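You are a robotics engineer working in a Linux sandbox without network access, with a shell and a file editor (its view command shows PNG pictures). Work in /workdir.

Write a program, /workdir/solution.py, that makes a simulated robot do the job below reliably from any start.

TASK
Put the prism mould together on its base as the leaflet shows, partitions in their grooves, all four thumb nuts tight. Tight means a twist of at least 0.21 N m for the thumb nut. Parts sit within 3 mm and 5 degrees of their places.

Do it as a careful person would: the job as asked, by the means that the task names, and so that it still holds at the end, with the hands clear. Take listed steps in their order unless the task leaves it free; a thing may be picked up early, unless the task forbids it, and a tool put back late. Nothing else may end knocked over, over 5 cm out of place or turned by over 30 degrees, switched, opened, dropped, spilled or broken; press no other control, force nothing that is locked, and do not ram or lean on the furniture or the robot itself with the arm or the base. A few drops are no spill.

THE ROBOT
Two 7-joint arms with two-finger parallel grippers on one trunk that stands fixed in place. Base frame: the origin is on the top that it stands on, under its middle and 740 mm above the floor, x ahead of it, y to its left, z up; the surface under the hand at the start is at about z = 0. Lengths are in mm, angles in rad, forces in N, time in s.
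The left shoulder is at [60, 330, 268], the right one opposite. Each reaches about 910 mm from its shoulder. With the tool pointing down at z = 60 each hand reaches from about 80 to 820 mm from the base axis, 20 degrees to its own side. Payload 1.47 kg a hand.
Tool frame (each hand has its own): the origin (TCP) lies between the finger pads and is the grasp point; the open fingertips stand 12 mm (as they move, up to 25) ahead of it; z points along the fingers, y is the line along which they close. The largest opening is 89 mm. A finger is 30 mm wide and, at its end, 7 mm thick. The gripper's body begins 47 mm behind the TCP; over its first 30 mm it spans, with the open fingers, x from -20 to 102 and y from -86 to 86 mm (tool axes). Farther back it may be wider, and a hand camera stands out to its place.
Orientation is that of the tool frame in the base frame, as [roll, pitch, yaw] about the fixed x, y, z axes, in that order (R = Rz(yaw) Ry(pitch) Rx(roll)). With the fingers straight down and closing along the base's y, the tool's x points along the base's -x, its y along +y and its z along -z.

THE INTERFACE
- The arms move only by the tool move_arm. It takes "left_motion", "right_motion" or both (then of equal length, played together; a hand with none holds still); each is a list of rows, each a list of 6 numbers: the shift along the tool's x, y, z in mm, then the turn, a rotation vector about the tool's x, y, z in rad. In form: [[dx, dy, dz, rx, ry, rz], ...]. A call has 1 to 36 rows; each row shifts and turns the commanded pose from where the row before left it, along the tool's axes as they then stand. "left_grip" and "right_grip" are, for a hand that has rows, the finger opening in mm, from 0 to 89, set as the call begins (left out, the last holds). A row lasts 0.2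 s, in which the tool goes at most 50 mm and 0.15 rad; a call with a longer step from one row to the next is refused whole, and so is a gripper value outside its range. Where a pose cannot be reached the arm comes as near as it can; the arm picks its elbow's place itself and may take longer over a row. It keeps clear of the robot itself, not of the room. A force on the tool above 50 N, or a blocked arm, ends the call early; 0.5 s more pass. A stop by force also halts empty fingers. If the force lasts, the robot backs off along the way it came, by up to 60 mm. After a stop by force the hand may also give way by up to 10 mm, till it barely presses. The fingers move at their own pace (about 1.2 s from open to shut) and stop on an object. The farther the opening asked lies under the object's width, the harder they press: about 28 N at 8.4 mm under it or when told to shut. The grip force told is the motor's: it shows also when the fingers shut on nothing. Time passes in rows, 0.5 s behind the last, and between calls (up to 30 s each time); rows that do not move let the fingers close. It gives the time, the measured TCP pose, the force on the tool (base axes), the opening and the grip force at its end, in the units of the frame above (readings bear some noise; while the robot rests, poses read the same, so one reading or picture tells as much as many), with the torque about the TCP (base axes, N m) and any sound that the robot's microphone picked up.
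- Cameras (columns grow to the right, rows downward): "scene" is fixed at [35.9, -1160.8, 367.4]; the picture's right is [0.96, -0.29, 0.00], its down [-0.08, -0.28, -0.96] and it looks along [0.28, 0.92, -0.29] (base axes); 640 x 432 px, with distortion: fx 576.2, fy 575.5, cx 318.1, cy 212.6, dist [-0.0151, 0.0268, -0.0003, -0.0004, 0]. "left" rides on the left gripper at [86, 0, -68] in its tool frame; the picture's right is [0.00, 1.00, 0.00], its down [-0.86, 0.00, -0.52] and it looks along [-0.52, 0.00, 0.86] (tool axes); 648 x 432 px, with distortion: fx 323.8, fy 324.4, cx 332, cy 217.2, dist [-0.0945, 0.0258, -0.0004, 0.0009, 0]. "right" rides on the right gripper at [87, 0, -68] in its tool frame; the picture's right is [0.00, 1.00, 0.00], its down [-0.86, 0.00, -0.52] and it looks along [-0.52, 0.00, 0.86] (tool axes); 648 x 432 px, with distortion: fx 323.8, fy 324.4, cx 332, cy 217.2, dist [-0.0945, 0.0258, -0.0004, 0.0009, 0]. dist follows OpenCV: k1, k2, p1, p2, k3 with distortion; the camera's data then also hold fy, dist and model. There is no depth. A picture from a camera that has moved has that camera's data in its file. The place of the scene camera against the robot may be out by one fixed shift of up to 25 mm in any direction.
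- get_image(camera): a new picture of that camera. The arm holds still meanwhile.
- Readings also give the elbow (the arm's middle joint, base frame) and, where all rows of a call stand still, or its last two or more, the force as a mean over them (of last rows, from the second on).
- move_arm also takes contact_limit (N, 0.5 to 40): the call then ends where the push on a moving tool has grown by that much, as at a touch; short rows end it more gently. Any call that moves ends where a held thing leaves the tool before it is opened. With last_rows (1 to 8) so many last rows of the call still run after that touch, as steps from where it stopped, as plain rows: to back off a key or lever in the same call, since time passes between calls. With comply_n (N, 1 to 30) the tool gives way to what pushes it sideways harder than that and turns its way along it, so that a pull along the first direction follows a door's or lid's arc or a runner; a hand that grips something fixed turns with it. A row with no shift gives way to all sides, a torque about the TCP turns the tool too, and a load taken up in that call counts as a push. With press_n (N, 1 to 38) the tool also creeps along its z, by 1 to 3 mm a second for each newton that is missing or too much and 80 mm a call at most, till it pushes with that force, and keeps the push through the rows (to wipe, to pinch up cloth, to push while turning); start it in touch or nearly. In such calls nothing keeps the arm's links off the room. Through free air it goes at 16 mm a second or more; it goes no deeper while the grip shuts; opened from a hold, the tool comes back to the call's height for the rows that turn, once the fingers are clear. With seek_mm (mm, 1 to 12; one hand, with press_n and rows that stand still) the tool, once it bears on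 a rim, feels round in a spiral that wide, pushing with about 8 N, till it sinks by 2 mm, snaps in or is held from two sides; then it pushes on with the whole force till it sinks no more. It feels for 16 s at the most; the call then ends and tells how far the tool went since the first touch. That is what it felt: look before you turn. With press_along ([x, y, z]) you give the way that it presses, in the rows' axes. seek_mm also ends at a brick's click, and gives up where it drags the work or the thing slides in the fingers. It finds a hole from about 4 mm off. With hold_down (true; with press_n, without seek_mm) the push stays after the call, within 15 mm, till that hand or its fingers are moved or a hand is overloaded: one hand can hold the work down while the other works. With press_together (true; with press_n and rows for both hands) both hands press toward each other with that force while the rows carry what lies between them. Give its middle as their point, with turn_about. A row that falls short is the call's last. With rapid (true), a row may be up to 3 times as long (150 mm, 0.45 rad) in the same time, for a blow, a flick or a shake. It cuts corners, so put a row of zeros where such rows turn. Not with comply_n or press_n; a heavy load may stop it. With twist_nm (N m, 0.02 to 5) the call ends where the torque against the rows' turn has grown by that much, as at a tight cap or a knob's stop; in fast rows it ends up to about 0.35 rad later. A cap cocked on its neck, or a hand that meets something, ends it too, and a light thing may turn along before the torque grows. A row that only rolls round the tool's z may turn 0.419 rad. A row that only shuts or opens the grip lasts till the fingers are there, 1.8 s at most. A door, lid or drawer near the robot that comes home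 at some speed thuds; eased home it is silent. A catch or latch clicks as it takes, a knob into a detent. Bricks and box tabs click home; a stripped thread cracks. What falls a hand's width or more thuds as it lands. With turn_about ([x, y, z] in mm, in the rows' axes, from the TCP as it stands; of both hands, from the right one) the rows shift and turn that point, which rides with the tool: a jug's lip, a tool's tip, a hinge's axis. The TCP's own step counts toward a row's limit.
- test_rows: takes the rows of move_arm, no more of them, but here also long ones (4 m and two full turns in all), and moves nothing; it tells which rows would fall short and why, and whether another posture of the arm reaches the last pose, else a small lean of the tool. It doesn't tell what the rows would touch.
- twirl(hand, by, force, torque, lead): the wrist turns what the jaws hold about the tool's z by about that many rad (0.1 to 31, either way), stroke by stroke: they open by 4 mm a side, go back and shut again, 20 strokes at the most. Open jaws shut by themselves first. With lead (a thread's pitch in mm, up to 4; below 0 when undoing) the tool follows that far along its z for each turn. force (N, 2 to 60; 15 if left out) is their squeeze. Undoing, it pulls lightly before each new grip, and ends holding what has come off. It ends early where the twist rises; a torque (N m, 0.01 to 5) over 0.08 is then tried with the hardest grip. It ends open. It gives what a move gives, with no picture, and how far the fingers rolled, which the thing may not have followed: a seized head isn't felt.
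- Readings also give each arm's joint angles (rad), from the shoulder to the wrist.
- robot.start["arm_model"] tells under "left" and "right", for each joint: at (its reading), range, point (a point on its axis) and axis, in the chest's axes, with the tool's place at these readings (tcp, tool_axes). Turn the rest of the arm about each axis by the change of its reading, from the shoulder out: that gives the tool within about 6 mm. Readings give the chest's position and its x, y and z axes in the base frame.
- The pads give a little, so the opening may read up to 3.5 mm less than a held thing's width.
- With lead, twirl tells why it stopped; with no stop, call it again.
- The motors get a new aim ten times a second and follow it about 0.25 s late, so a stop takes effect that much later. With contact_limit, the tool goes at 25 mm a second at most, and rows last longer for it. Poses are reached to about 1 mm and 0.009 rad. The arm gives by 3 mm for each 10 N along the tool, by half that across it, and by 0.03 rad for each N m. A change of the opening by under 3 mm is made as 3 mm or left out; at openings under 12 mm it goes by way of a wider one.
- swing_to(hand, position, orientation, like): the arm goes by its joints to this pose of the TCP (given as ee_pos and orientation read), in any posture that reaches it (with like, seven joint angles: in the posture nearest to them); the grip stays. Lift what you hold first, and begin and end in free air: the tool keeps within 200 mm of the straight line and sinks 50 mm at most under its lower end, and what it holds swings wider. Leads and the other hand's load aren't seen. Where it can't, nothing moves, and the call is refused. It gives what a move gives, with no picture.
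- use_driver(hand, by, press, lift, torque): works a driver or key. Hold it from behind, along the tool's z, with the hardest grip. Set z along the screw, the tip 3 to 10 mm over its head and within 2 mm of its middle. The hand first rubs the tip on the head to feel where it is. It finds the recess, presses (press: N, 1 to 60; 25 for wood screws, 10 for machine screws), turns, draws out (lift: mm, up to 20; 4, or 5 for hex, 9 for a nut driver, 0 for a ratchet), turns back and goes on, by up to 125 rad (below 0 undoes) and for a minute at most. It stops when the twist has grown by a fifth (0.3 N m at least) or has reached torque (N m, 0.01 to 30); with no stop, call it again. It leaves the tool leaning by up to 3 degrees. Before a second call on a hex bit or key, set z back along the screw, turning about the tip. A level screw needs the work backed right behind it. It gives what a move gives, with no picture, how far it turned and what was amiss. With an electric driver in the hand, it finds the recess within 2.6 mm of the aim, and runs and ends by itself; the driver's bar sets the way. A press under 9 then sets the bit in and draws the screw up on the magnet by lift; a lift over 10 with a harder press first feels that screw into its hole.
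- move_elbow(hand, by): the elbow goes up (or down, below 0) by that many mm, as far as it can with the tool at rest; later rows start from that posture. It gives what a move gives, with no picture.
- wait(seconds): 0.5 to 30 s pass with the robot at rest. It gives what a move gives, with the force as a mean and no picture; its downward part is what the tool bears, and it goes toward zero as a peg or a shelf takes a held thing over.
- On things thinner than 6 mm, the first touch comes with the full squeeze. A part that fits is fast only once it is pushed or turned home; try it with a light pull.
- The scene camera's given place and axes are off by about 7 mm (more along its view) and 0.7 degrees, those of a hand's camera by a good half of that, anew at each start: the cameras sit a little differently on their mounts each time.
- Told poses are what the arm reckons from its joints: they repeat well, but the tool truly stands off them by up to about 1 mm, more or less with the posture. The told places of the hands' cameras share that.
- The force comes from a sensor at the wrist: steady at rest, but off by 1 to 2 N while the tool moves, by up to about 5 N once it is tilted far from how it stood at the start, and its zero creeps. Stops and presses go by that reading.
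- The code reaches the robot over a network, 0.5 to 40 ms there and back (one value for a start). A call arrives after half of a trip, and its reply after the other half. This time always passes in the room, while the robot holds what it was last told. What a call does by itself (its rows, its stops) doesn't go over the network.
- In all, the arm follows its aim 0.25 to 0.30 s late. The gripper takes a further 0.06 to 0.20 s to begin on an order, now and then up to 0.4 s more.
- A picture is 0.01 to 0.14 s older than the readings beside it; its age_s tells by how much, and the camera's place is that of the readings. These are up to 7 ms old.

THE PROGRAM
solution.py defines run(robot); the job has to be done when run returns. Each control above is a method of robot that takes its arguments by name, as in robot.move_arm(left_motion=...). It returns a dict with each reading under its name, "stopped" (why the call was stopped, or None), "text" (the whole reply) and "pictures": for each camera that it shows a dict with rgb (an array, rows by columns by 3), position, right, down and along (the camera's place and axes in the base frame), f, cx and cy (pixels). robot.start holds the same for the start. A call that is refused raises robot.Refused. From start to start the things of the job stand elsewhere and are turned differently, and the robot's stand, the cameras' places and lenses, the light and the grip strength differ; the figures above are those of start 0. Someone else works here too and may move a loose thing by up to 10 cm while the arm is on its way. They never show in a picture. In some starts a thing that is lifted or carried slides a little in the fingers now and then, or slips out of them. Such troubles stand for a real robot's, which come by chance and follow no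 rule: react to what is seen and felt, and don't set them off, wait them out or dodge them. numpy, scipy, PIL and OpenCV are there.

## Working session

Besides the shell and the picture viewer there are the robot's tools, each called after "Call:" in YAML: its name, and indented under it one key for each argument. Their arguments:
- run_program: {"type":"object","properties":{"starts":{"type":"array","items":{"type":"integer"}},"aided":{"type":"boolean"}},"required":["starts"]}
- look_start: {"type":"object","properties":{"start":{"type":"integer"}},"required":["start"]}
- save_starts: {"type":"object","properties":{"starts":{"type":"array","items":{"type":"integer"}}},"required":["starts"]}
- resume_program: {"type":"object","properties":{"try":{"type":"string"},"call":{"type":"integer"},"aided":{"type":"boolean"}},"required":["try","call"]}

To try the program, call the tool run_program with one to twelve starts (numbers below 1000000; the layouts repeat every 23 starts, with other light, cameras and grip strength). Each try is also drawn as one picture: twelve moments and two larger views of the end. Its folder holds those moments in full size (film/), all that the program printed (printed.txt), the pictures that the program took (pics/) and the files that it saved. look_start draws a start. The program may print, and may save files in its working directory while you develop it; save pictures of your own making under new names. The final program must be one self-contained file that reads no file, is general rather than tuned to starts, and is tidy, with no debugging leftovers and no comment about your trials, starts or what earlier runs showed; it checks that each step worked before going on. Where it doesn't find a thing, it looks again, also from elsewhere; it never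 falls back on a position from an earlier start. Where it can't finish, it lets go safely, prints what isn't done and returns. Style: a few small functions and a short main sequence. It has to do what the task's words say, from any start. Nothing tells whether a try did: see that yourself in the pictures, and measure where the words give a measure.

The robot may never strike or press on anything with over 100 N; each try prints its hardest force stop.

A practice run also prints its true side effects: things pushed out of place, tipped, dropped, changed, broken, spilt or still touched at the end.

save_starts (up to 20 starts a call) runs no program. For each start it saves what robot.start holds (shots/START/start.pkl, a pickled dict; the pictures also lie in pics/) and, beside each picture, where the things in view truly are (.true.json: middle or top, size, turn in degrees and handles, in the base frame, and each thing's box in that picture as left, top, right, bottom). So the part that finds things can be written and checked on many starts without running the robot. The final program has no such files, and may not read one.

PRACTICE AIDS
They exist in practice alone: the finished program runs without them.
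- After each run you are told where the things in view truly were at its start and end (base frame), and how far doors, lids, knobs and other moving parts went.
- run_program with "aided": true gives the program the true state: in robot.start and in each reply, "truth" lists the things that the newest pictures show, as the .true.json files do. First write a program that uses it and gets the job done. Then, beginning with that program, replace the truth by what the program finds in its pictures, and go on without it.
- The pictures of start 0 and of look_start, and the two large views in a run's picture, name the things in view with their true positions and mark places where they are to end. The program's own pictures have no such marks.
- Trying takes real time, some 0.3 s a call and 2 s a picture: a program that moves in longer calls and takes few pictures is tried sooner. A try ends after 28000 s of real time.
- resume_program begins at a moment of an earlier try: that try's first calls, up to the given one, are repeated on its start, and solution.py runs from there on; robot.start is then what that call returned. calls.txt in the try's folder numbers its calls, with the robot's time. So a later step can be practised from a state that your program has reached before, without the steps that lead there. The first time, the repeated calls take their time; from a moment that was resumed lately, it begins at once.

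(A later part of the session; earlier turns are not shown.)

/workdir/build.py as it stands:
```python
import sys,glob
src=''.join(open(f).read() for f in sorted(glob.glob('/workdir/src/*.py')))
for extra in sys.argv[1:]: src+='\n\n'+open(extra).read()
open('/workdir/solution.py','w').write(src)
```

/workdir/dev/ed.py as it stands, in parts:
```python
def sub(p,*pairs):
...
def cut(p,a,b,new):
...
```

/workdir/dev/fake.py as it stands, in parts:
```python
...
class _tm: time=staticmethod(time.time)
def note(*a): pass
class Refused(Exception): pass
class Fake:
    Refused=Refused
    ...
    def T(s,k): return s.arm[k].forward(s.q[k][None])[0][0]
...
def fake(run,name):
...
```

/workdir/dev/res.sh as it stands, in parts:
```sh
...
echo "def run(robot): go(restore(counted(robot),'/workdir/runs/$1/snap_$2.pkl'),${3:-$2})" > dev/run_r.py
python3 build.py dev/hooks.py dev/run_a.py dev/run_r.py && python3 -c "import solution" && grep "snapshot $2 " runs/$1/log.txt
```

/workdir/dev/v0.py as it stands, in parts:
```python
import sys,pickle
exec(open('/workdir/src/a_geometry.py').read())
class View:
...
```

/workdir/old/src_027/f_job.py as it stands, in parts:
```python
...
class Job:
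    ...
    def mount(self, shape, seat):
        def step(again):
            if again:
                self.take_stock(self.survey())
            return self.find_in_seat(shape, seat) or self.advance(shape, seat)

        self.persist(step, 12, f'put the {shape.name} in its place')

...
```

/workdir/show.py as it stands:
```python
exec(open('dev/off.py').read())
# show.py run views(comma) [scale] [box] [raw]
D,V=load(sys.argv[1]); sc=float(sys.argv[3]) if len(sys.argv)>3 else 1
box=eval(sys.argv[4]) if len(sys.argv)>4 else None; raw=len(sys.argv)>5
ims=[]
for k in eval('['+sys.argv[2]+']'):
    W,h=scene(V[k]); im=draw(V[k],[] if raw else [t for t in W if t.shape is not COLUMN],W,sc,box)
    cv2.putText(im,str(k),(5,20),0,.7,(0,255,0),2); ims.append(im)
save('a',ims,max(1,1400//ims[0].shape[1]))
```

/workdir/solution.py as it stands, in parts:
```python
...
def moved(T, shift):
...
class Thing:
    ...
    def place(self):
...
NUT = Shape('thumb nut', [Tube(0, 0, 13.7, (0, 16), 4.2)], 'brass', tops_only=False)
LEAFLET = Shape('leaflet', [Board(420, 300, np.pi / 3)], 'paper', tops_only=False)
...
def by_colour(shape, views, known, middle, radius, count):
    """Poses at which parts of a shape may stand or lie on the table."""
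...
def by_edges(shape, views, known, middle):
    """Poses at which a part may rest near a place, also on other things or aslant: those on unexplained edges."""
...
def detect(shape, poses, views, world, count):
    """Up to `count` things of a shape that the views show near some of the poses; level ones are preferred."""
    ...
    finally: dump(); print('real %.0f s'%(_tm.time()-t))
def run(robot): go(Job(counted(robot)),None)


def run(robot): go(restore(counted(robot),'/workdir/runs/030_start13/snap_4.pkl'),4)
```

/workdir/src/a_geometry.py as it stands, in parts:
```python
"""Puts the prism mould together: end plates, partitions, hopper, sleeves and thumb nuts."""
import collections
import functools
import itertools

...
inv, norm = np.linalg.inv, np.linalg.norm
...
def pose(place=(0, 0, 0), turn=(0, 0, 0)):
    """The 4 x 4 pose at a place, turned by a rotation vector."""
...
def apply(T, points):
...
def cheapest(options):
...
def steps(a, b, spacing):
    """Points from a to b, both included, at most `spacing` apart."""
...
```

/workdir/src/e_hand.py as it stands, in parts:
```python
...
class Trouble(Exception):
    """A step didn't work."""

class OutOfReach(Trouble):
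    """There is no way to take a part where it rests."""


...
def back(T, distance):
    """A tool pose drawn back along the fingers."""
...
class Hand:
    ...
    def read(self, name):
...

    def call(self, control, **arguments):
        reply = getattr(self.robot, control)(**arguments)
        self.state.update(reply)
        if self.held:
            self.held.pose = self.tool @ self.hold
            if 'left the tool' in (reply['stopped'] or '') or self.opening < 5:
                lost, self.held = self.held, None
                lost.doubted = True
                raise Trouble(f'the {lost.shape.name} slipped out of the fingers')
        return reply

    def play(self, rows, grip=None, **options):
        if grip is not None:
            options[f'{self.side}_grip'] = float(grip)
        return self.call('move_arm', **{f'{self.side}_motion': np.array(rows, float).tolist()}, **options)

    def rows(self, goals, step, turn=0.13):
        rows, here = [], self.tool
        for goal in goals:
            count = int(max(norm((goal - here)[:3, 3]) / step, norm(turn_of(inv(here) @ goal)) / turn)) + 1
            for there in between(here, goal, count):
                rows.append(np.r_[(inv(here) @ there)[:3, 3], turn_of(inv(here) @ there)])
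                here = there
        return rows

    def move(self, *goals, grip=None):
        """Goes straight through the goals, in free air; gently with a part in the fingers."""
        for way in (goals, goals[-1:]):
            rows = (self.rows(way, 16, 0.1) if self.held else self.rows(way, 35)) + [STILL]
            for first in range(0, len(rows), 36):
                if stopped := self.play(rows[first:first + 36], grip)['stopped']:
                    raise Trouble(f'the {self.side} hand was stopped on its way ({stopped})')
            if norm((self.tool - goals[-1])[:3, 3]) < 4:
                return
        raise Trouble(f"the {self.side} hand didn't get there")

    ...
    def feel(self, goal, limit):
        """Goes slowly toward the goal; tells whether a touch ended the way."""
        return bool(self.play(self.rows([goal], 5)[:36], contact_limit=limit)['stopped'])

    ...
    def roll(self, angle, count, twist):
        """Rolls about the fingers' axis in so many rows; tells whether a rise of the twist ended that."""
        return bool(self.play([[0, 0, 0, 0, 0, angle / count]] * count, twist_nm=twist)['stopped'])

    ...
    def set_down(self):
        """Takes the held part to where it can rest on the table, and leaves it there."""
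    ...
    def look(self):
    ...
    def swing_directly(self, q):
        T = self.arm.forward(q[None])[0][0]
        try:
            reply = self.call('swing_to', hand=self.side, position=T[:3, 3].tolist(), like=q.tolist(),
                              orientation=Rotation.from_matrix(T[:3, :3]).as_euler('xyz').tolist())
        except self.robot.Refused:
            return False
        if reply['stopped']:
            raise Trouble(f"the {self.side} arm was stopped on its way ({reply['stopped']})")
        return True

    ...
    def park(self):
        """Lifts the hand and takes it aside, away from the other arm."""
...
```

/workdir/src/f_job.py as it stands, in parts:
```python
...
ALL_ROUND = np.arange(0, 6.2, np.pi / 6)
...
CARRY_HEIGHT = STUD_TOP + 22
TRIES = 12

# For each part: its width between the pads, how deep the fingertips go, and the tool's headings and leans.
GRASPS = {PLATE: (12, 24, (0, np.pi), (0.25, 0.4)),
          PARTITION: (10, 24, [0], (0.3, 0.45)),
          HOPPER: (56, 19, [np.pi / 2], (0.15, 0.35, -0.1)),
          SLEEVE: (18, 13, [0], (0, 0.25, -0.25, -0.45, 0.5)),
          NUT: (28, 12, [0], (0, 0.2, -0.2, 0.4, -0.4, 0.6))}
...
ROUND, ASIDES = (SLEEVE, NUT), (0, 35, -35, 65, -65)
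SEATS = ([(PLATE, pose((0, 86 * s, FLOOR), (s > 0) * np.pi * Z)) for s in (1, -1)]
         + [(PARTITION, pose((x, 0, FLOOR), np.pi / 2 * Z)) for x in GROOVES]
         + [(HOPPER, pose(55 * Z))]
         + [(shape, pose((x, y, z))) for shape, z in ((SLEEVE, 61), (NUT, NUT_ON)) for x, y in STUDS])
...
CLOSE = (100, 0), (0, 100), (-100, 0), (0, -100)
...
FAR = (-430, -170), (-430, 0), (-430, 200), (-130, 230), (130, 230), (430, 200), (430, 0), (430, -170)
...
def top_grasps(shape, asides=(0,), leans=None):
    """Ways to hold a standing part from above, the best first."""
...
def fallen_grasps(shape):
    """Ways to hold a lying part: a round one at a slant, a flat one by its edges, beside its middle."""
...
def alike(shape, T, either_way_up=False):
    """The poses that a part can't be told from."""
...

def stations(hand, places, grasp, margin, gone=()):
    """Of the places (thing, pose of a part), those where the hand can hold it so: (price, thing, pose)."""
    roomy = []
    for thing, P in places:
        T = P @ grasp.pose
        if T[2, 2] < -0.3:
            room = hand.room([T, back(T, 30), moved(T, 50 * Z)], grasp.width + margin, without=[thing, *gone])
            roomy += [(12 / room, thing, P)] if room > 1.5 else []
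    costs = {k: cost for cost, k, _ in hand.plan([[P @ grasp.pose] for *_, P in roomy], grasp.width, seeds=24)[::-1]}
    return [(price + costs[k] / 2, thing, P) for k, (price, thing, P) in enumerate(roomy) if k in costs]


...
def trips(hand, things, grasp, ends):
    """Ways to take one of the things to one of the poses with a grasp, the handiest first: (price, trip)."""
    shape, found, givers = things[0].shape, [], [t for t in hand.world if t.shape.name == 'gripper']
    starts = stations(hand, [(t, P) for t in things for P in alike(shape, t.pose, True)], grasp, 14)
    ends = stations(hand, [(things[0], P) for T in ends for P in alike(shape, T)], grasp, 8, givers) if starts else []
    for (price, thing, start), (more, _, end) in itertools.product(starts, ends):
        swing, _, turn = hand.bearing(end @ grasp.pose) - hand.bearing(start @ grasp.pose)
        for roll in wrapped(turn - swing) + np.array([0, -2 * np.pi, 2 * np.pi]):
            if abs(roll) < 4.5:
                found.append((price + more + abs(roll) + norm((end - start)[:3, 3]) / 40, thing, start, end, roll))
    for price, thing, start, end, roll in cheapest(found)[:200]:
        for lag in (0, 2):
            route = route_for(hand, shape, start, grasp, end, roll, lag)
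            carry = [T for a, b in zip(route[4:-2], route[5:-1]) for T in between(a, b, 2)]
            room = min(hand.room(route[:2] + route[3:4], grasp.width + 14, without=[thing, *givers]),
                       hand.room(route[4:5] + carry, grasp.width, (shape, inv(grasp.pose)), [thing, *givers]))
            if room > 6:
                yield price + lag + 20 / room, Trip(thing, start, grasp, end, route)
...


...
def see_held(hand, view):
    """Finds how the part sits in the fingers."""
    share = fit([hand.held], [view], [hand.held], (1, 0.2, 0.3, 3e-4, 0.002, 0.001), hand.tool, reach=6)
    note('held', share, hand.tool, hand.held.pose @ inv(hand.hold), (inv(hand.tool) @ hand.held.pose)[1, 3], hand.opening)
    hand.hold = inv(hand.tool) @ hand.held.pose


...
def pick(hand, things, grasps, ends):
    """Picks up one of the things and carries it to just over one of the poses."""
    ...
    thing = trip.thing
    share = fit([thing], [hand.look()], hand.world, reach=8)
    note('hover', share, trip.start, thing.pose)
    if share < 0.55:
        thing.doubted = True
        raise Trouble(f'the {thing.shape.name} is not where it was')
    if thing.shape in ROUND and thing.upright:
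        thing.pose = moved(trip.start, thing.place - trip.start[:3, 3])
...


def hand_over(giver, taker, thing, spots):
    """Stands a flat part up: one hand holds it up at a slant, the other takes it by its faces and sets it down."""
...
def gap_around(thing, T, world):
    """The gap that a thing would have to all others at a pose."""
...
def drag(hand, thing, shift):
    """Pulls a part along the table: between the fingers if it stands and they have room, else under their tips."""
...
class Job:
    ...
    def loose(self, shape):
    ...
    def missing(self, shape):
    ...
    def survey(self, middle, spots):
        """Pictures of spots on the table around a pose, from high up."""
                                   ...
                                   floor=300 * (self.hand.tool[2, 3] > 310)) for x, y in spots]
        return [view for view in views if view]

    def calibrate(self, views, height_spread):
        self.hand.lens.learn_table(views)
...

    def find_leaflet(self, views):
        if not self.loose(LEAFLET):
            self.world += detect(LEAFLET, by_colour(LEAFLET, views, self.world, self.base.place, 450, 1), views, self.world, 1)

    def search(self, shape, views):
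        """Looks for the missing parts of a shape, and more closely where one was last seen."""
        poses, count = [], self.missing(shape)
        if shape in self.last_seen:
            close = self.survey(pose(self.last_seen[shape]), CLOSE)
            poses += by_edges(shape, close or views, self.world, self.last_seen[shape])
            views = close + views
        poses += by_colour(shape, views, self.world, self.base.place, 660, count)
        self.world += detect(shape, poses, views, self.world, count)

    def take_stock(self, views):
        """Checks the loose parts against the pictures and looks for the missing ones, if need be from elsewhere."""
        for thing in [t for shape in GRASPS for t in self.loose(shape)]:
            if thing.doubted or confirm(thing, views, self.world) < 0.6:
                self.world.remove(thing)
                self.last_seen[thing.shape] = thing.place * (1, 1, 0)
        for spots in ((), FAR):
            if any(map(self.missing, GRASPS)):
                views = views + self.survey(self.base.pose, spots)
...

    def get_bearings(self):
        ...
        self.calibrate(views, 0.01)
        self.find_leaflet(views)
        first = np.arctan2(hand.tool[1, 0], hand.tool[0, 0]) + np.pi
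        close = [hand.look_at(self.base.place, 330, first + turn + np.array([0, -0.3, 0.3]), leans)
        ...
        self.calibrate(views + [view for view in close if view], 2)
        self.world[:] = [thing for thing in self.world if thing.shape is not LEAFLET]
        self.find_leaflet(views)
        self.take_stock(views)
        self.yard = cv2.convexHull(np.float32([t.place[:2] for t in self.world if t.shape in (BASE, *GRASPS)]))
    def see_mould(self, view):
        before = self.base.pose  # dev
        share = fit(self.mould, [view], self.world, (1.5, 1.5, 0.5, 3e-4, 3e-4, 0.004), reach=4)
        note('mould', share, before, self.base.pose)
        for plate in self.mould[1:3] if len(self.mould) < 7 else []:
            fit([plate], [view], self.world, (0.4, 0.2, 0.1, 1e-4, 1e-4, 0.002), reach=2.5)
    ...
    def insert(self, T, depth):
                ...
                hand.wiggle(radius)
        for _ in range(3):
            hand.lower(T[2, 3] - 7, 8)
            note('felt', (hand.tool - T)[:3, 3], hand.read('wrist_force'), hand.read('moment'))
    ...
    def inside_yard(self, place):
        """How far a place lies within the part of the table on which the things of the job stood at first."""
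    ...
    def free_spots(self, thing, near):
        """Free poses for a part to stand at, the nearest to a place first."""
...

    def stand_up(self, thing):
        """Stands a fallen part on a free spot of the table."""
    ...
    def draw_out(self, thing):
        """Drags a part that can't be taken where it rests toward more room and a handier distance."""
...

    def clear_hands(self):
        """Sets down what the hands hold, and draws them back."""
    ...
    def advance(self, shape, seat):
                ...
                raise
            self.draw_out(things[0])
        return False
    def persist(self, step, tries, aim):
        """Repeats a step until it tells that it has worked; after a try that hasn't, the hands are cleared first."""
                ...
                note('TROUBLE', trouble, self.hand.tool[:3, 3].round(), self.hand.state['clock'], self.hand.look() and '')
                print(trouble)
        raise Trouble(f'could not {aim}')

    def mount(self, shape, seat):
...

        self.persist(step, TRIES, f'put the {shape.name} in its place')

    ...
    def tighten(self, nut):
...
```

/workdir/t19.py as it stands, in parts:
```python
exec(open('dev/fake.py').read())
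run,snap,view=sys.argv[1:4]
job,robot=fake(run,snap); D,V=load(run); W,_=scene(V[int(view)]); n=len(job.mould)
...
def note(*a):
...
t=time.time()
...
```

```bash
cd /workdir; python3 show.py 030_start1 25,27 1; cp v/a.png v/b.png; python3 show.py 030_start4 41,52 1; python3 -c "
import cv2,numpy as np
cv2.imwrite('v/a.png',np.vstack([cv2.imread('v/b.png'),cv2.imread('v/a.png')]))"
```

```text
(no output)
```

View /workdir/v/a.png

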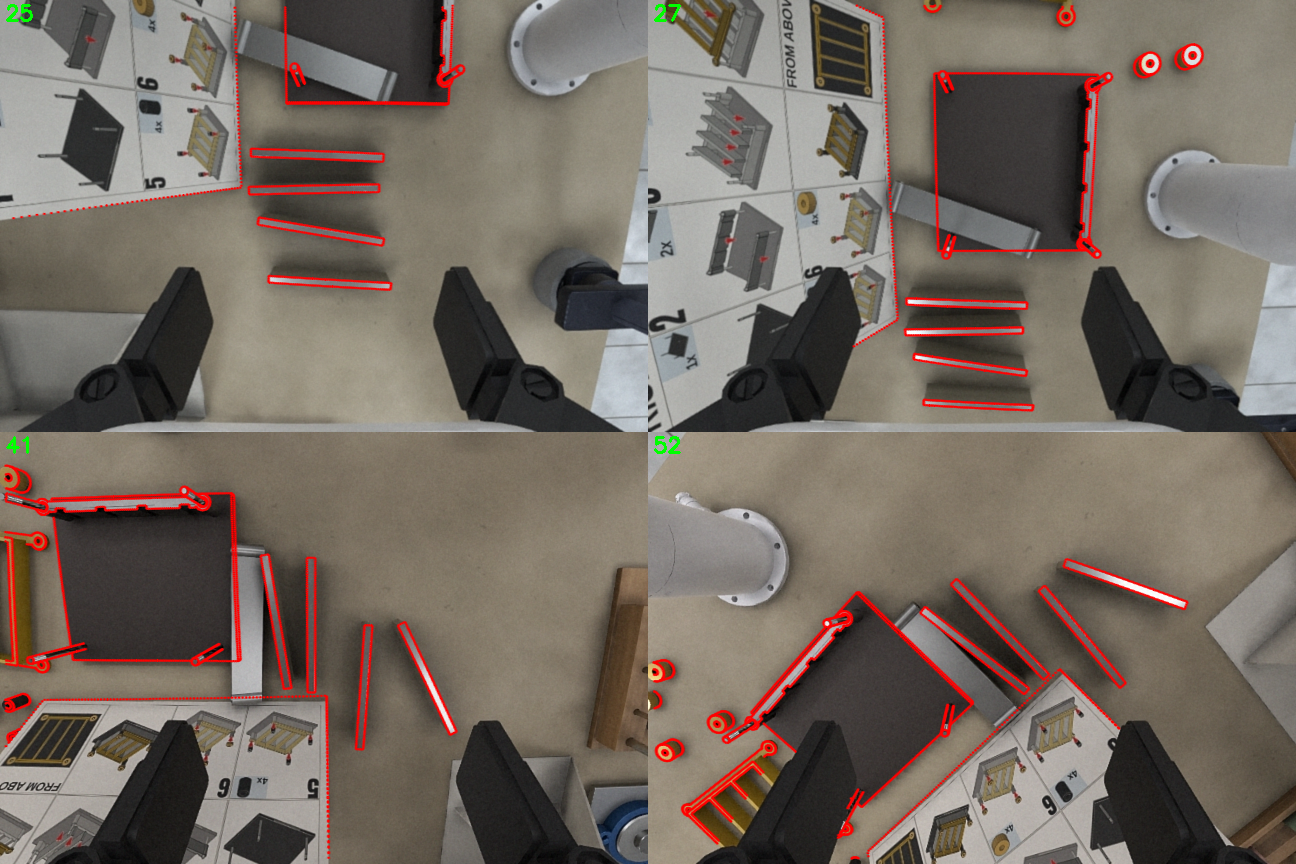

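```bash
cd /workdir; python3 - <<'E'
exec(open('dev/ed.py').read())
# ---- hand
cut('src/e_hand.py','    def call(self','    def rows(self','''    def call(self, control, **arguments):
        """Uses a control of the robot, keeps its readings and watches the held part."""
        try:
            reply = getattr(self.robot, control)(**arguments)
        except self.robot.Refused as refusal:
            raise Refusal(f'{control} was refused ({refusal})') from None
        self.state.update(reply)
        if self.held:
            self.held.pose = self.tool @ self.hold
            if 'left the tool' in (reply['stopped'] or '') or self.opening < 5:
                lost, self.held = self.held, None
                lost.doubted = True
                raise Trouble(f'the {lost.shape.name} slipped out of the fingers')
        return reply

    def play(self, rows, grip=None, **options):
        """Plays rows of motion; tells why they were stopped, if they were."""
        if grip is not None:
            options[f'{self.side}_grip'] = float(grip)
        for first in range(0, len(rows), 36):
            options[f'{self.side}_motion'] = np.array(rows[first:first + 36], float).tolist()
            if stopped := self.call('move_arm', **options)['stopped']:
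                return stopped
        return None

''')
sub('src/e_hand.py',('''            for first in range(0, len(rows), 36):
                if stopped := self.play(rows[first:first + 36], grip)['stopped']:
                    raise Trouble(f'the {self.side} hand was stopped on its way ({stopped})')
''','''            if stopped := self.play(rows, grip):
                raise Trouble(f'the {self.side} hand was stopped on its way ({stopped})')
'''),("bool(self.play(self.rows([goal], 5)[:36], contact_limit=limit)['stopped'])","bool(self.play(self.rows([goal], 5), contact_limit=limit))"),
("* count, twist_nm=twist)['stopped'])","* count, twist_nm=twist))"),
("        except self.robot.Refused:\n            return False","        except Refusal:\n            return False"),
('''class OutOfReach(Trouble):''','''class Refusal(Trouble):
    """The robot won't make a move."""


class OutOfReach(Trouble):'''))
# ---- job
sub('src/f_job.py',
('''    """Of the places (thing, pose of a part), those where the hand can hold it so: (price, thing, pose)."""
    roomy = []
    for thing, P in places:''','''    """Of the places (price, thing, pose of a part), those where the hand can hold it so, with their full price."""
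    roomy = []
    for price, thing, P in places:'''),
("roomy += [(12 / room, thing, P)]","roomy += [(price + 12 / room, thing, P)]"),
('''    starts = stations(hand, [(t, P) for t in things for P in alike(shape, t.pose, True)], grasp, 14)
    ends = stations(hand, [(things[0], P) for T in ends for P in alike(shape, T)], grasp, 8, givers) if starts else []
''','''    starts = [(5 * (P[:3, 2] @ t.pose[:3, 2] < 0), t, P) for t in things for P in alike(shape, t.pose, True)]
    starts = stations(hand, starts, grasp, 14)
    ends = stations(hand, [(0, things[0], P) for T in ends for P in alike(shape, T) if starts], grasp, 8, givers)
'''),
('''def stations(hand''','''def toppled(thing, before):
    """Of the poses that a fallen part can't be told from, the one that it has most likely tipped into."""
    tipped = (apply(thing.pose, thing.shape.height / 2 * Z) - before[:3, 3]) * (1, 1, 0) / 200
    return max(alike(thing.shape, thing.pose, True),
               key=lambda T: T[:3, 0] @ before[:3, 0] + T[:3, 2] @ (before[:3, 2] + tipped))


def stations(hand'''),
('''    share = fit([hand.held], [view], [hand.held], (1, 0.2, 0.3, 3e-4, 0.002, 0.001), hand.tool, reach=6)
    note('held', share,''','''    fit([hand.held], [view], [hand.held], (1, 0.2, 0.3, 3e-4, 0.002, 0.001), hand.tool, reach=6)
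    note('held', SHARE[0],'''),
('''    share = fit([thing], [hand.look()], hand.world, reach=8)
    note('hover', share, trip.start, thing.pose)
    if share < 0.55:
        thing.doubted = True
        raise Trouble(f'the {thing.shape.name} is not where it was')
''','''    if fit([thing], [hand.look()], hand.world, reach=8) < 0.55:
        thing.doubted = True
        raise Trouble(f'the {thing.shape.name} is not where it was')
    note('hover', SHARE[0], trip.start, thing.pose)
'''),
('''        share = fit(self.mould, [view], self.world, (1.5, 1.5, 0.5, 3e-4, 3e-4, 0.004), reach=4)
        note('mould', share, before, self.base.pose)
''','''        if fit(self.mould, [view], self.world, (1.5, 1.5, 0.5, 3e-4, 3e-4, 0.004), reach=4) < 0.4:
            raise Trouble('the mould is not where it was')
        note('mould', SHARE[0], before, self.base.pose)
'''),
('''        return [view for view in views if view]

    def calibrate''','''        if spots and not any(views):
            raise Trouble('no picture of the table can be taken')
        return [view for view in views if view]

    def calibrate'''),
("        for _ in range(3):\n            hand.move(moved(trip.route[-1], (depth + 22) * Z))","        for _ in range(2):\n            hand.move(moved(trip.route[-1], (depth + 22) * Z))"),
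("self.last_seen[thing.shape] = thing.place * (1, 1, 0)","self.last_seen[thing.shape] = thing.pose"),
("self.persist(step, TRIES,","self.persist(step, 12,"),("TRIES = 12\n",""))
cut('src/f_job.py','    def find_leaflet','    def take_stock','''    def find_leaflet(self, views):
        """Finds the leaflet, which stands in the arms' way, anew; if need be from elsewhere."""
        self.world[:] = [thing for thing in self.world if thing.shape is not LEAFLET]
        for spots in ((), FAR):
            if not self.loose(LEAFLET):
                views = views + self.survey(self.base.pose, spots)
                poses = by_colour(LEAFLET, views, self.world, self.base.place, 450, 1)
                self.world += detect(LEAFLET, poses, views, self.world, 1)

    def search(self, shape, views):
        """Looks for the missing parts of a shape, and more closely where one was last seen."""
        poses, count, before = [], self.missing(shape), self.last_seen.get(shape)
        if before is not None:
            close = self.survey(pose(before[:3, 3] * (1, 1, 0)), CLOSE)
            poses, views = list(by_edges(shape, close, self.world, before[:3, 3])), close + views
        poses += by_colour(shape, views, self.world, self.base.place, 660, count)
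        for thing in detect(shape, poses, views, self.world, count):
            if before is not None and not thing.upright:
                thing.pose = toppled(thing, before)
            self.world.append(thing)

''')
sub('src/f_job.py',('''        self.world[:] = [thing for thing in self.world if thing.shape is not LEAFLET]
        self.find_leaflet(views)
        self.take_stock''','''        self.find_leaflet(views)
        self.take_stock'''))
cut('src/f_job.py','    def stand_up(self','    def clear_hands','''    def put_aside(self, thing, grasps, near):
        """Stands a part on a free spot of the table near a place."""
        self.hand.way_to_rest = pick(self.hand, [thing], grasps, self.free_spots(thing, near)).route[-2:]
        self.hand.set_down()

    def stand_up(self, thing):
        if thing.shape in ROUND:
            self.put_aside(thing, fallen_grasps(thing.shape), thing.place)
        else:
            hand_over(self.hand, self.helper, thing, self.free_spots(thing, 340 * X))

    def drag_merit(self, thing, shift):
        """How much room and how handy a distance a part would gain by a shift, if nothing is in its way."""
        gaps = [gap_around(thing, moved(thing.pose, s * shift), self.world) for s in steps(0, 1, 10 / norm(shift))]
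        distance = norm((thing.place + shift - self.hand.arm.foot)[:2])
        return (min(gaps[-1], 35) + 10 * min(0, min(gaps) - min(gaps[0] - 1, 4)) - 0.03 * norm(shift)
                - 0.4 * abs(np.clip(distance, 300, 620) - distance) + 0.5 * min(0, self.inside_yard(thing.place + shift)))

    def make_room(self, thing):
        """Drags out a part that can't be taken where it rests; where it is hemmed in, a neighbour goes first."""
        shifts = [far * np.array([np.cos(a), np.sin(a), 0]) for far in (35, 70, 140, 220) for a in ALL_ROUND]
        shifts = sorted(shifts, key=lambda shift: -self.drag_merit(thing, shift))[:3]
        if gap_around(thing, moved(thing.pose, shifts[0]), self.world) < 12:
            others = [t for shape in GRASPS for t in self.loose(shape) if t.upright and t is not thing]
            for gap, other in cheapest((gap_around(thing, thing.pose, [t]), t) for t in others):
                if gap < 30:
                    away = (other.place - thing.place) / norm(other.place - thing.place)
                    with contextlib.suppress(OutOfReach):
                        return self.put_aside(other, top_grasps(other.shape), other.place + 150 * away)
        for hand, shift in itertools.product((self.hand, self.helper), shifts):
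            if hand is self.helper:
                self.hand.park()
            if drag(hand, thing, shift):
                return None
        raise Trouble(f'the {thing.shape.name} is out of reach')

''')
sub('src/f_job.py',("self.draw_out(things[0])","self.make_room(things[0])"),("                print(trouble)\n","                print(f'Setback: {trouble}.')\n"))
sub('src/a_geometry.py',("import collections\n","import collections\nimport contextlib\n"))
open('src/g_main.py','w').write('''

def run(robot):
    job = Job(robot)
    try:
        job.get_bearings()
        for shape, seat in SEATS:
            job.mount(shape, seat)
            if shape is NUT:
                job.tighten(job.mould[-1])
        print('The mould is together and its four thumb nuts are tight.')
    except Trouble as trouble:
        left = [shape.name for shape, _ in SEATS[len(job.mould[1:]):]]
        print(f'Not done: {trouble}. Parts not mounted: {", ".join(left) or "none"}.')
    finally:
        job.stand_back()
''')
open('src/f_job.py','a').write('''
    def stand_back(self):
        """Leaves the hands empty and clear of the work."""
        for _ in range(3):
            with contextlib.suppress(Trouble):
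                return self.clear_hands()
        return print('The hands could not be drawn back.')
''')
open('dev/hooks.py','a').write('''SHARE=[0]; _fit=fit
def fit(*a,**k):
    SHARE[0]=_fit(*a,**k); return SHARE[0]
''')
sub('dev/fake.py',("def note(*a): pass\n","def note(*a): pass\nSHARE=[0]\n"))
open('build.py','w').write('''import sys,glob,re
src=''.join(open(f).read() for f in sorted(glob.glob('/workdir/src/*.py')))
if not sys.argv[1:]:
    src=''.join(l for l in src.splitlines(True) if not re.match(r'\\s*note\\(',l) and not l.rstrip().endswith('# dev'))
for extra in sys.argv[1:]: src+='\\n\\n'+open(extra).read()
open('/workdir/solution.py','w').write(src)
''')
E
python3 t19.py 030_start4 1 55;  python3 t19.py 030_start4 1 44 | grep -v room; python3 t19.py 030_start1 1 28 | grep -v room; python3 build.py; grep -n "note\|SHARE\|dev" solution.py; wc solution.py
```

```text
end plate [ 332.01 -210.31    8.96] [-1.    0.01 -0.  ] [-0. -1.  0.]
   [ 312. -230.   25.] [ 1.   -0.01  0.  ] room -4.9 plans 12
   [ 352. -231.   25.] [-1.    0.01 -0.  ] room -4.5 plans 13
   [ 312. -230.   25.] [-1.    0.01 -0.  ] room -4.9 plans 14
   [ 352. -231.   25.] [ 1.   -0.01  0.  ] room -4.5 plans 15
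   [ 352. -231.   25.] [ 1.   -0.01  0.  ] room -4.5 plans 15
   [ 312. -230.   25.] [-1.    0.01 -0.  ] room -4.9 plans 14
   [ 352. -231.   25.] [-1.    0.01 -0.  ] room -4.5 plans 13
   [ 312. -230.   25.] [ 1.   -0.01  0.  ] room -4.9 plans 12
trip partition [ 364. -193.   -0.] [ 267. -100.    0.] lean -0.29552020666133944 cost 4
trip end plate [ 332. -210.    9.] [300. -60. 150.] lean 2.719262146893782e-32 cost 7
trip end plate [300. -60. 150.] [ 340. -200.    0.] lean -0.29552020666133944 cost 9
trip end plate [ 340. -200.    0.] [ 396. -370.   14.] lean -0.24740395925452283 cost 10
ok 10.20561933517456
end plate [ 323.1  -255.64   23.72] [ 1.   -0.05 -0.  ] [-0.   -0.93 -0.38]
trip partition [ 363. -195.   -0.] [ 267. -102.    0.] lean -0.29552020666133944 cost 5
drag end plate 0 [ 331. -241.   60.] [-0.3   0.17 -0.94] [18. 30.  0.] 8
drag end plate 0 [ 349. -211.   60.] [-0.3   0.17 -0.94] [-35.   0.   0.] 12
drag end plate 0 [ 314. -211.   60.] [-0.3   0.17 -0.94] [35.  0.  0.] 15
drag end plate 0 [ 349. -211.   60.] [-0.3   0.17 -0.94] [-35.   0.   0.] 19
drag end plate 0 [ 314. -211.   60.] [-0.3   0.17 -0.94] [35.  0.  0.] 23
drag end plate 0 [ 349. -211.   60.] [-0.3   0.17 -0.94] [-35.   0.   0.] 26
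drag end plate 0 [ 314. -211.   60.] [-0.3   0.17 -0.94] [35.  0.  0.] 30
drag end plate 0 [ 349. -211.   60.] [-0.3   0.17 -0.94] [-35.   0.   0.] 34
drag end plate 0 [ 314. -211.   60.] [-0.3   0.17 -0.94] [35.  0.  0.] 37
drag end plate 0 [ 349. -211.   60.] [-0.3   0.17 -0.94] [-35.   0.   0.] 41
drag end plate 0 [ 314. -211.   60.] [-0.3   0.17 -0.94] [35.  0.  0.] 45
end plate [ 384.58 -313.57   22.27] [-0.94  0.33  0.02] [ 0.02 -1.    0.01]
drag end plate 0 [ 378. -332.   63.] [ 0.  0. -1.] [ 0. 35.  0.] 3
trip end plate [ 385. -279.   22.] [380. -60. 150.] lean 2.719262146893782e-32 cost 5
trip end plate [380. -60. 150.] [ 215. -100.    0.] lean -0.29552020666133944 cost 8
trip end plate [ 215. -100.   -0.] [ 396. -369.   13.] lean -0.24740395925452283 cost 9
ok 8.7664794921875
 1496  9450 74985 solution.pyTraceback (most recent call last):
  File "/workdir/t19.py", line 19, in <module>
    job.mount(*SEATS[int(snap)])
    ~~~~~~~~~^^^^^^^^^^^^^^^^^^^
  File "<string>", line 1437, in mount
  File "<string>", line 1429, in persist
Trouble: could not put the end plate in its place
```

```bash
cd /workdir && wc -l src/*.py solution.py && cat build.py && ls dev runs | head -100
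```

```text
   121 src/a_geometry.py
   119 src/b_shapes.py
   269 src/c_vision.py
    80 src/d_arm.py
   319 src/e_hand.py
   591 src/f_job.py
    16 src/g_main.py
  1496 solution.py
  3011 total
import sys,glob,re
src=''.join(open(f).read() for f in sorted(glob.glob('/workdir/src/*.py')))
if not sys.argv[1:]:
    src=''.join(l for l in src.splitlines(True) if not re.match(r'\s*note\(',l) and not l.rstrip().endswith('# dev'))
for extra in sys.argv[1:]: src+='\n\n'+open(extra).read()
open('/workdir/solution.py','w').write(src)
dev:
base0.py
check.py
drop.py
ed.py
fake.py
hooks.py
kin0.py
kin1.py
m005.npy
notight.py
off.py
res.sh
run_a.py
run_r.py
run_survey.py
run_t.py
v0.py

runs:
002_start1
004_start0
005_start0
006_start0
007_start0
008_start0
008_start3
009_start0
009_start13
010_start0
010_start11
010_start13
010_start17
010_start20
010_start5
010_start8
011_start5
012_start5
013_start5
014_start5
015_start5
016_start5
017_start5
018_start5
019_start5
020_start5
021_start5
022_start5
023_start1
023_start14
023_start17
023_start2
023_start4
023_start6
023_start7
023_start9
024_start1
024_start10
024_start12
024_start17
024_start2
024_start4
024_start7
024_start9
025_start9
026_start9
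027_start10
027_start12
027_start15
027_start16
027_start18
027_start19
027_start2
027_start21
027_start22
027_start3
028_start2
029_start2
030_start0
030_start1
030_start11
030_start13
030_start20
030_start4
030_start5
030_start8
031_start13
```

```bash
cd /workdir && cat src/a_geometry.py src/b_shapes.py
```

```text
"""Puts the prism mould together: end plates, partitions, hopper, sleeves and thumb nuts."""
import collections
import contextlib
import functools
import itertools

import cv2
import numpy as np
from scipy.sparse.csgraph import shortest_path
from scipy.spatial import cKDTree
from scipy.spatial.transform import Rotation

# ---------------------------------------------------------------- geometry (mm, rad)

inv, norm = np.linalg.inv, np.linalg.norm
X, Y, Z = np.eye(3)


def pose(place=(0, 0, 0), turn=(0, 0, 0)):
    """The 4 x 4 pose at a place, turned by a rotation vector."""
    T = np.eye(4)
    T[:3, :3] = Rotation.from_rotvec(turn).as_matrix()
    T[:3, 3] = place
    return T


def apply(T, points):
    return points @ T[:3, :3].T + T[:3, 3]


def turn_of(T):
    return Rotation.from_matrix(T[:3, :3]).as_rotvec()


def wrapped(angle):
    return (angle + np.pi) % (2 * np.pi) - np.pi


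def cheapest(options):
    return sorted(options, key=lambda option: option[0])


def steps(a, b, spacing):
    """Points from a to b, both included, at most `spacing` apart."""
    return np.linspace(a, b, int(np.ceil(norm(np.subtract(b, a)) / spacing)) + 1)


class Box:
    def __init__(self, xs, ys, zs):
        self.lo, self.hi = np.sort([xs, ys, zs]).T.astype(float)

    def distance(self, points):
        d = np.maximum(self.lo - points, points - self.hi)
        return norm(np.maximum(d, 0), axis=-1) + np.minimum(d.max(-1), 0)

    def crossed(self, points, rays):
        """Which of the stretches from the points along the rays pass through the solid."""
        rays = np.where(np.abs(rays) < 1e-9, 1e-9, rays)
        a, b = (self.lo - points) / rays, (self.hi - points) / rays
        return np.minimum(a, b).max(1).clip(0) < np.maximum(a, b).min(1).clip(None, 1)

    def edges(self, eye, spacing):
        """Points on the edges, each with the edge's direction."""
        for k, (i, j) in enumerate(((1, 2), (0, 2), (0, 1))):
            for a, b in itertools.product((self.lo, self.hi), repeat=2):
                n = max(1, round((self.hi[k] - self.lo[k]) / spacing))
                p = np.zeros((n, 3))
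                p[:, k] = self.lo[k] + (self.hi[k] - self.lo[k]) * (np.arange(n) + 0.5) / n
                p[:, i], p[:, j] = a[i], b[j]
                yield np.c_[p, np.tile(np.eye(3)[k], (n, 1))]


class Board:
    """A thin board that leans back, with the middle of its lower edge near the origin."""

    def __init__(self, width, height, slope):
        self.box, self.stance = Box((-width / 2, width / 2), (0, height), (-3, 0)), pose(5 * Z, slope * X)
        self.face = apply(self.stance, np.mgrid[-width / 2:width / 2:30j, 0:height:22j, :1].reshape(3, -1).T)
        self.lo, self.hi = self.face.min(0) - 3, self.face.max(0) + 3

    def distance(self, points):
        return self.box.distance(apply(inv(self.stance), points))

    def crossed(self, points, rays):
        return self.box.crossed(apply(inv(self.stance), points), rays @ self.stance[:3, :3])

    def edges(self, eye, spacing):
        for e in self.box.edges(eye, 2 * spacing):
            yield np.c_[apply(self.stance, e[:, :3]), e[:, 3:] @ self.stance[:3, :3].T]


class Tube:
    """An upright cylinder with a bore."""

    def __init__(self, x, y, radius, zs, bore=0.0):
        self.middle, self.radius, self.bore = np.array([x, y, 0.0]), radius, bore
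        self.lo, self.hi = np.array([x - radius, y - radius, zs[0]]), np.array([x + radius, y + radius, zs[1]])

    def distance(self, points):
        r, z = norm((points - self.middle)[..., :2], axis=-1), points[..., 2]
        d = np.stack([np.maximum(r - self.radius, self.bore - r), np.maximum(self.lo[2] - z, z - self.hi[2])], -1)
        return norm(np.maximum(d, 0), axis=-1) + np.minimum(d.max(-1), 0)

    def crossed(self, points, rays):
        rays = np.where(np.abs(rays) < 1e-9, 1e-9, rays)
        a, b = (self.lo[2] - points[:, 2]) / rays[:, 2], (self.hi[2] - points[:, 2]) / rays[:, 2]
        first, last = np.minimum(a, b).clip(0), np.maximum(a, b).clip(None, 1)
        p, d = (points - self.middle)[:, :2], rays[:, :2]
        nearest = np.clip(-(p * d).sum(1) / (d * d).sum(1), first, last)
        off = [norm(p + t[:, None] * d, axis=1) for t in (nearest, first, last)]
        return (first < last) & (off[0] < self.radius) & (np.maximum(off[1], off[2]) > self.bore + 0.05)

    def edges(self, eye, spacing):
        for r, z in itertools.product({self.radius, self.bore} - {0}, (self.lo[2], self.hi[2])):
            a = np.linspace(0, 2 * np.pi, max(12, int(9 * r / spacing)), endpoint=False)
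            yield np.c_[self.middle[:2] + r * np.c_[np.cos(a), np.sin(a)], z + 0 * a, -np.sin(a), np.cos(a), 0 * a]
        x, y, _ = eye - self.middle
        if np.hypot(x, y) > 2 * self.radius:
            z = steps(self.lo[2] + 1.5, self.hi[2] - 1.5, spacing)[:, None]
            for a in np.arctan2(y, x) + np.array([-1, 1]) * np.arccos(self.radius / np.hypot(x, y)):
                yield np.c_[self.middle + self.radius * np.array([np.cos(a), np.sin(a), 0]) + z * Z, 0 * z + Z]


def downward(heading, lean=0.0, place=(0, 0, 0)):
    """A tool pose with the fingers down and the camera looking along `heading`; `lean` raises the camera."""
    return pose(place, heading * Z) @ pose(turn=lean * Y) @ pose(turn=np.pi * Y)


def moved(T, shift):
    return pose(shift) @ T


def between(A, B, count):
    """`count` poses on the straight way from A to B, with B but without A."""
    turn = turn_of(inv(A) @ B)
    return [moved(A, s * (B - A)[:3, 3]) @ pose(turn=s * turn) for s in np.arange(1, count + 1) / count]


# ---------------------------------------------------------------- the parts

class Shape:
    """A kind of thing, made of solids. Its origin is the middle of its underside."""

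    def __init__(self, name, solids, colour=None, tops_only=True):
        self.name, self.solids, self.colour, self.tops_only = name, solids, colour, tops_only
        lo, hi = np.min([s.lo for s in solids], 0), np.max([s.hi for s in solids], 0)
        self.bounds, self.height = Box(*np.c_[lo, hi]), hi[2]
        self.cloud = np.vstack([e[:, :3] for s in solids for e in s.edges(1e4 * X, 8)])

    def distance(self, points):
        return np.min([s.distance(points) for s in self.solids], 0)

    def lowest(self, T):
        return apply(T, self.cloud)[:, 2].min()

    def flipped(self, T):
        """The pose that fills the same room upside down."""
        return T @ pose(self.height * Z, np.pi * Y)

    def crossed(self, points, rays):
        hit = self.bounds.crossed(points, rays)
        if hit.any():
            hit[hit] = np.any([s.crossed(points[hit], rays[hit]) for s in self.solids], 0)
        return hit

    def edges(self, eye, upright):
        """The edge points that show well in a picture, without the seams between solids."""
        found = []
        for solid in self.solids:
            e = np.vstack(list(solid.edges(eye, 2.5)))
            if self.tops_only and upright:
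                e = e[(e[:, 2] > solid.hi[2] - 0.01) | ((e[:, 5] > 0.5) & (solid.hi[2] - solid.lo[2] > 50))]
            for other in self.solids:
                if other is not solid:
                    e = e[other.distance(e[:, :3]) > 0.5]
            found.append(e)
        return np.vstack(found)


class Thing:
    def __init__(self, shape, T):
        self.shape, self.pose, self.doubted = shape, T, False

    @property
    def place(self):
        return self.pose[:3, 3]

    @property
    def upright(self):
        return self.pose[2, 2] > 0.8


FLOOR, STUD_TOP = 15, 102
STUDS = [(96, 86), (-96, 86), (-96, -86), (96, -86)]
GROOVES = (-75, -25, 25, 75)
RIBS = np.reshape([-88] + [x + side for x in GROOVES for side in (-5.5, 5.5)] + [88], (-1, 2))

BASE = Shape('base', [Box((-117.8, 117.8), (-105.8, 105.8), (3, FLOOR))]
             + [Tube(x, y, 4, (FLOOR, STUD_TOP - 0.6)) for x, y in STUDS], 'dark', tops_only=False)
PLATE = Shape('end plate', [Box((-88, 88), (-5.9, 2), (0, 40))] + [Box(xs, (2, 5.9), (0, 40)) for xs in RIBS]
              + [Tube(x, 0, 8.8, zs, bore) for x in (-96, 96) for zs, bore in (((0, 39), 4.5), ((39, 40), 5.5))],
              'steel')
PARTITION = Shape('partition', [Box((-82.9, 82.9), (-4.9, 4.9), (0, 40))], 'steel')
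HOPPER = Shape('hopper', [Box((x - 3, x + 3), (-80, 80), (0, 25)) for x in GROOVES]
               + [Box((-78, 78), (80 * s, 85 * s), (0, 25)) for s in (-1, 1)]
               + [Box((-86, 86), (80 * s, 92 * s), (0, 6)) for s in (-1, 1)]
               + [Tube(x, y, 10.9, (0, 6), 4.6) for x, y in STUDS], 'yellow')
SLEEVE = Shape('sleeve', [Tube(0, 0, 8.9, (0, 26), 4.4)], 'black', tops_only=False)
NUT = Shape('thumb nut', [Tube(0, 0, 13.7, (0, 16), 4.2)], 'brass', tops_only=False)
LEAFLET = Shape('leaflet', [Board(420, 300, np.pi / 3)], 'paper', tops_only=False)
LEAFLET.cloud = LEAFLET.solids[0].face
COLUMN = Shape('column', [Tube(0, 0, 64, (0, 14)), Tube(0, 0, 52, (14, 320))])
CAMERA = np.array([87, 0, -68])

# How a part rests on a level surface when it has fallen over.
LYING = {PLATE: [pose((0, 20 * s, 8.8), s * np.pi / 2 * X) for s in (1, -1)],
         PARTITION: [pose((0, 20, 4.9), np.pi / 2 * X)],
         SLEEVE: [pose((13, 0, 8.9), -np.pi / 2 * Y)],
         NUT: [pose((8, 0, 13.7), -np.pi / 2 * Y)]}


def fingertip(opening):
    """How far the fingertips stand ahead of the TCP; their links swing forward as they close."""
    return np.sqrt(55 ** 2 - (opening / 2 - 9) ** 2) - 30.5


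def fingers(opening):
    tip, half, solids = fingertip(opening), opening / 2, []
    for s in (-1, 1):
        solids += [Box((-15, 15), (s * half, s * (half + 7)), (tip - 17, tip)),
                   Box((-15, 15), (s * half, s * (half + 13)), (tip - 50, tip - 17)),
                   Box((-16, 16), (s * (half + 2), s * (half + 26)), (tip - 62, tip - 42)),
                   Box((-20, 20), (s * (half + 5), s * (half + 45)), (tip - 95, tip - 57))]
    return Shape('fingers', solids)


@functools.cache
def gripper(opening):
    return Shape('gripper', fingers(opening).solids + [
        Box((-43, 43), (-60, 60), (-160, -65)), Box((60, 108), (-26, 26), (-110, -51)), Box((30, 95), (-15, 15), (-160, -80))])
```

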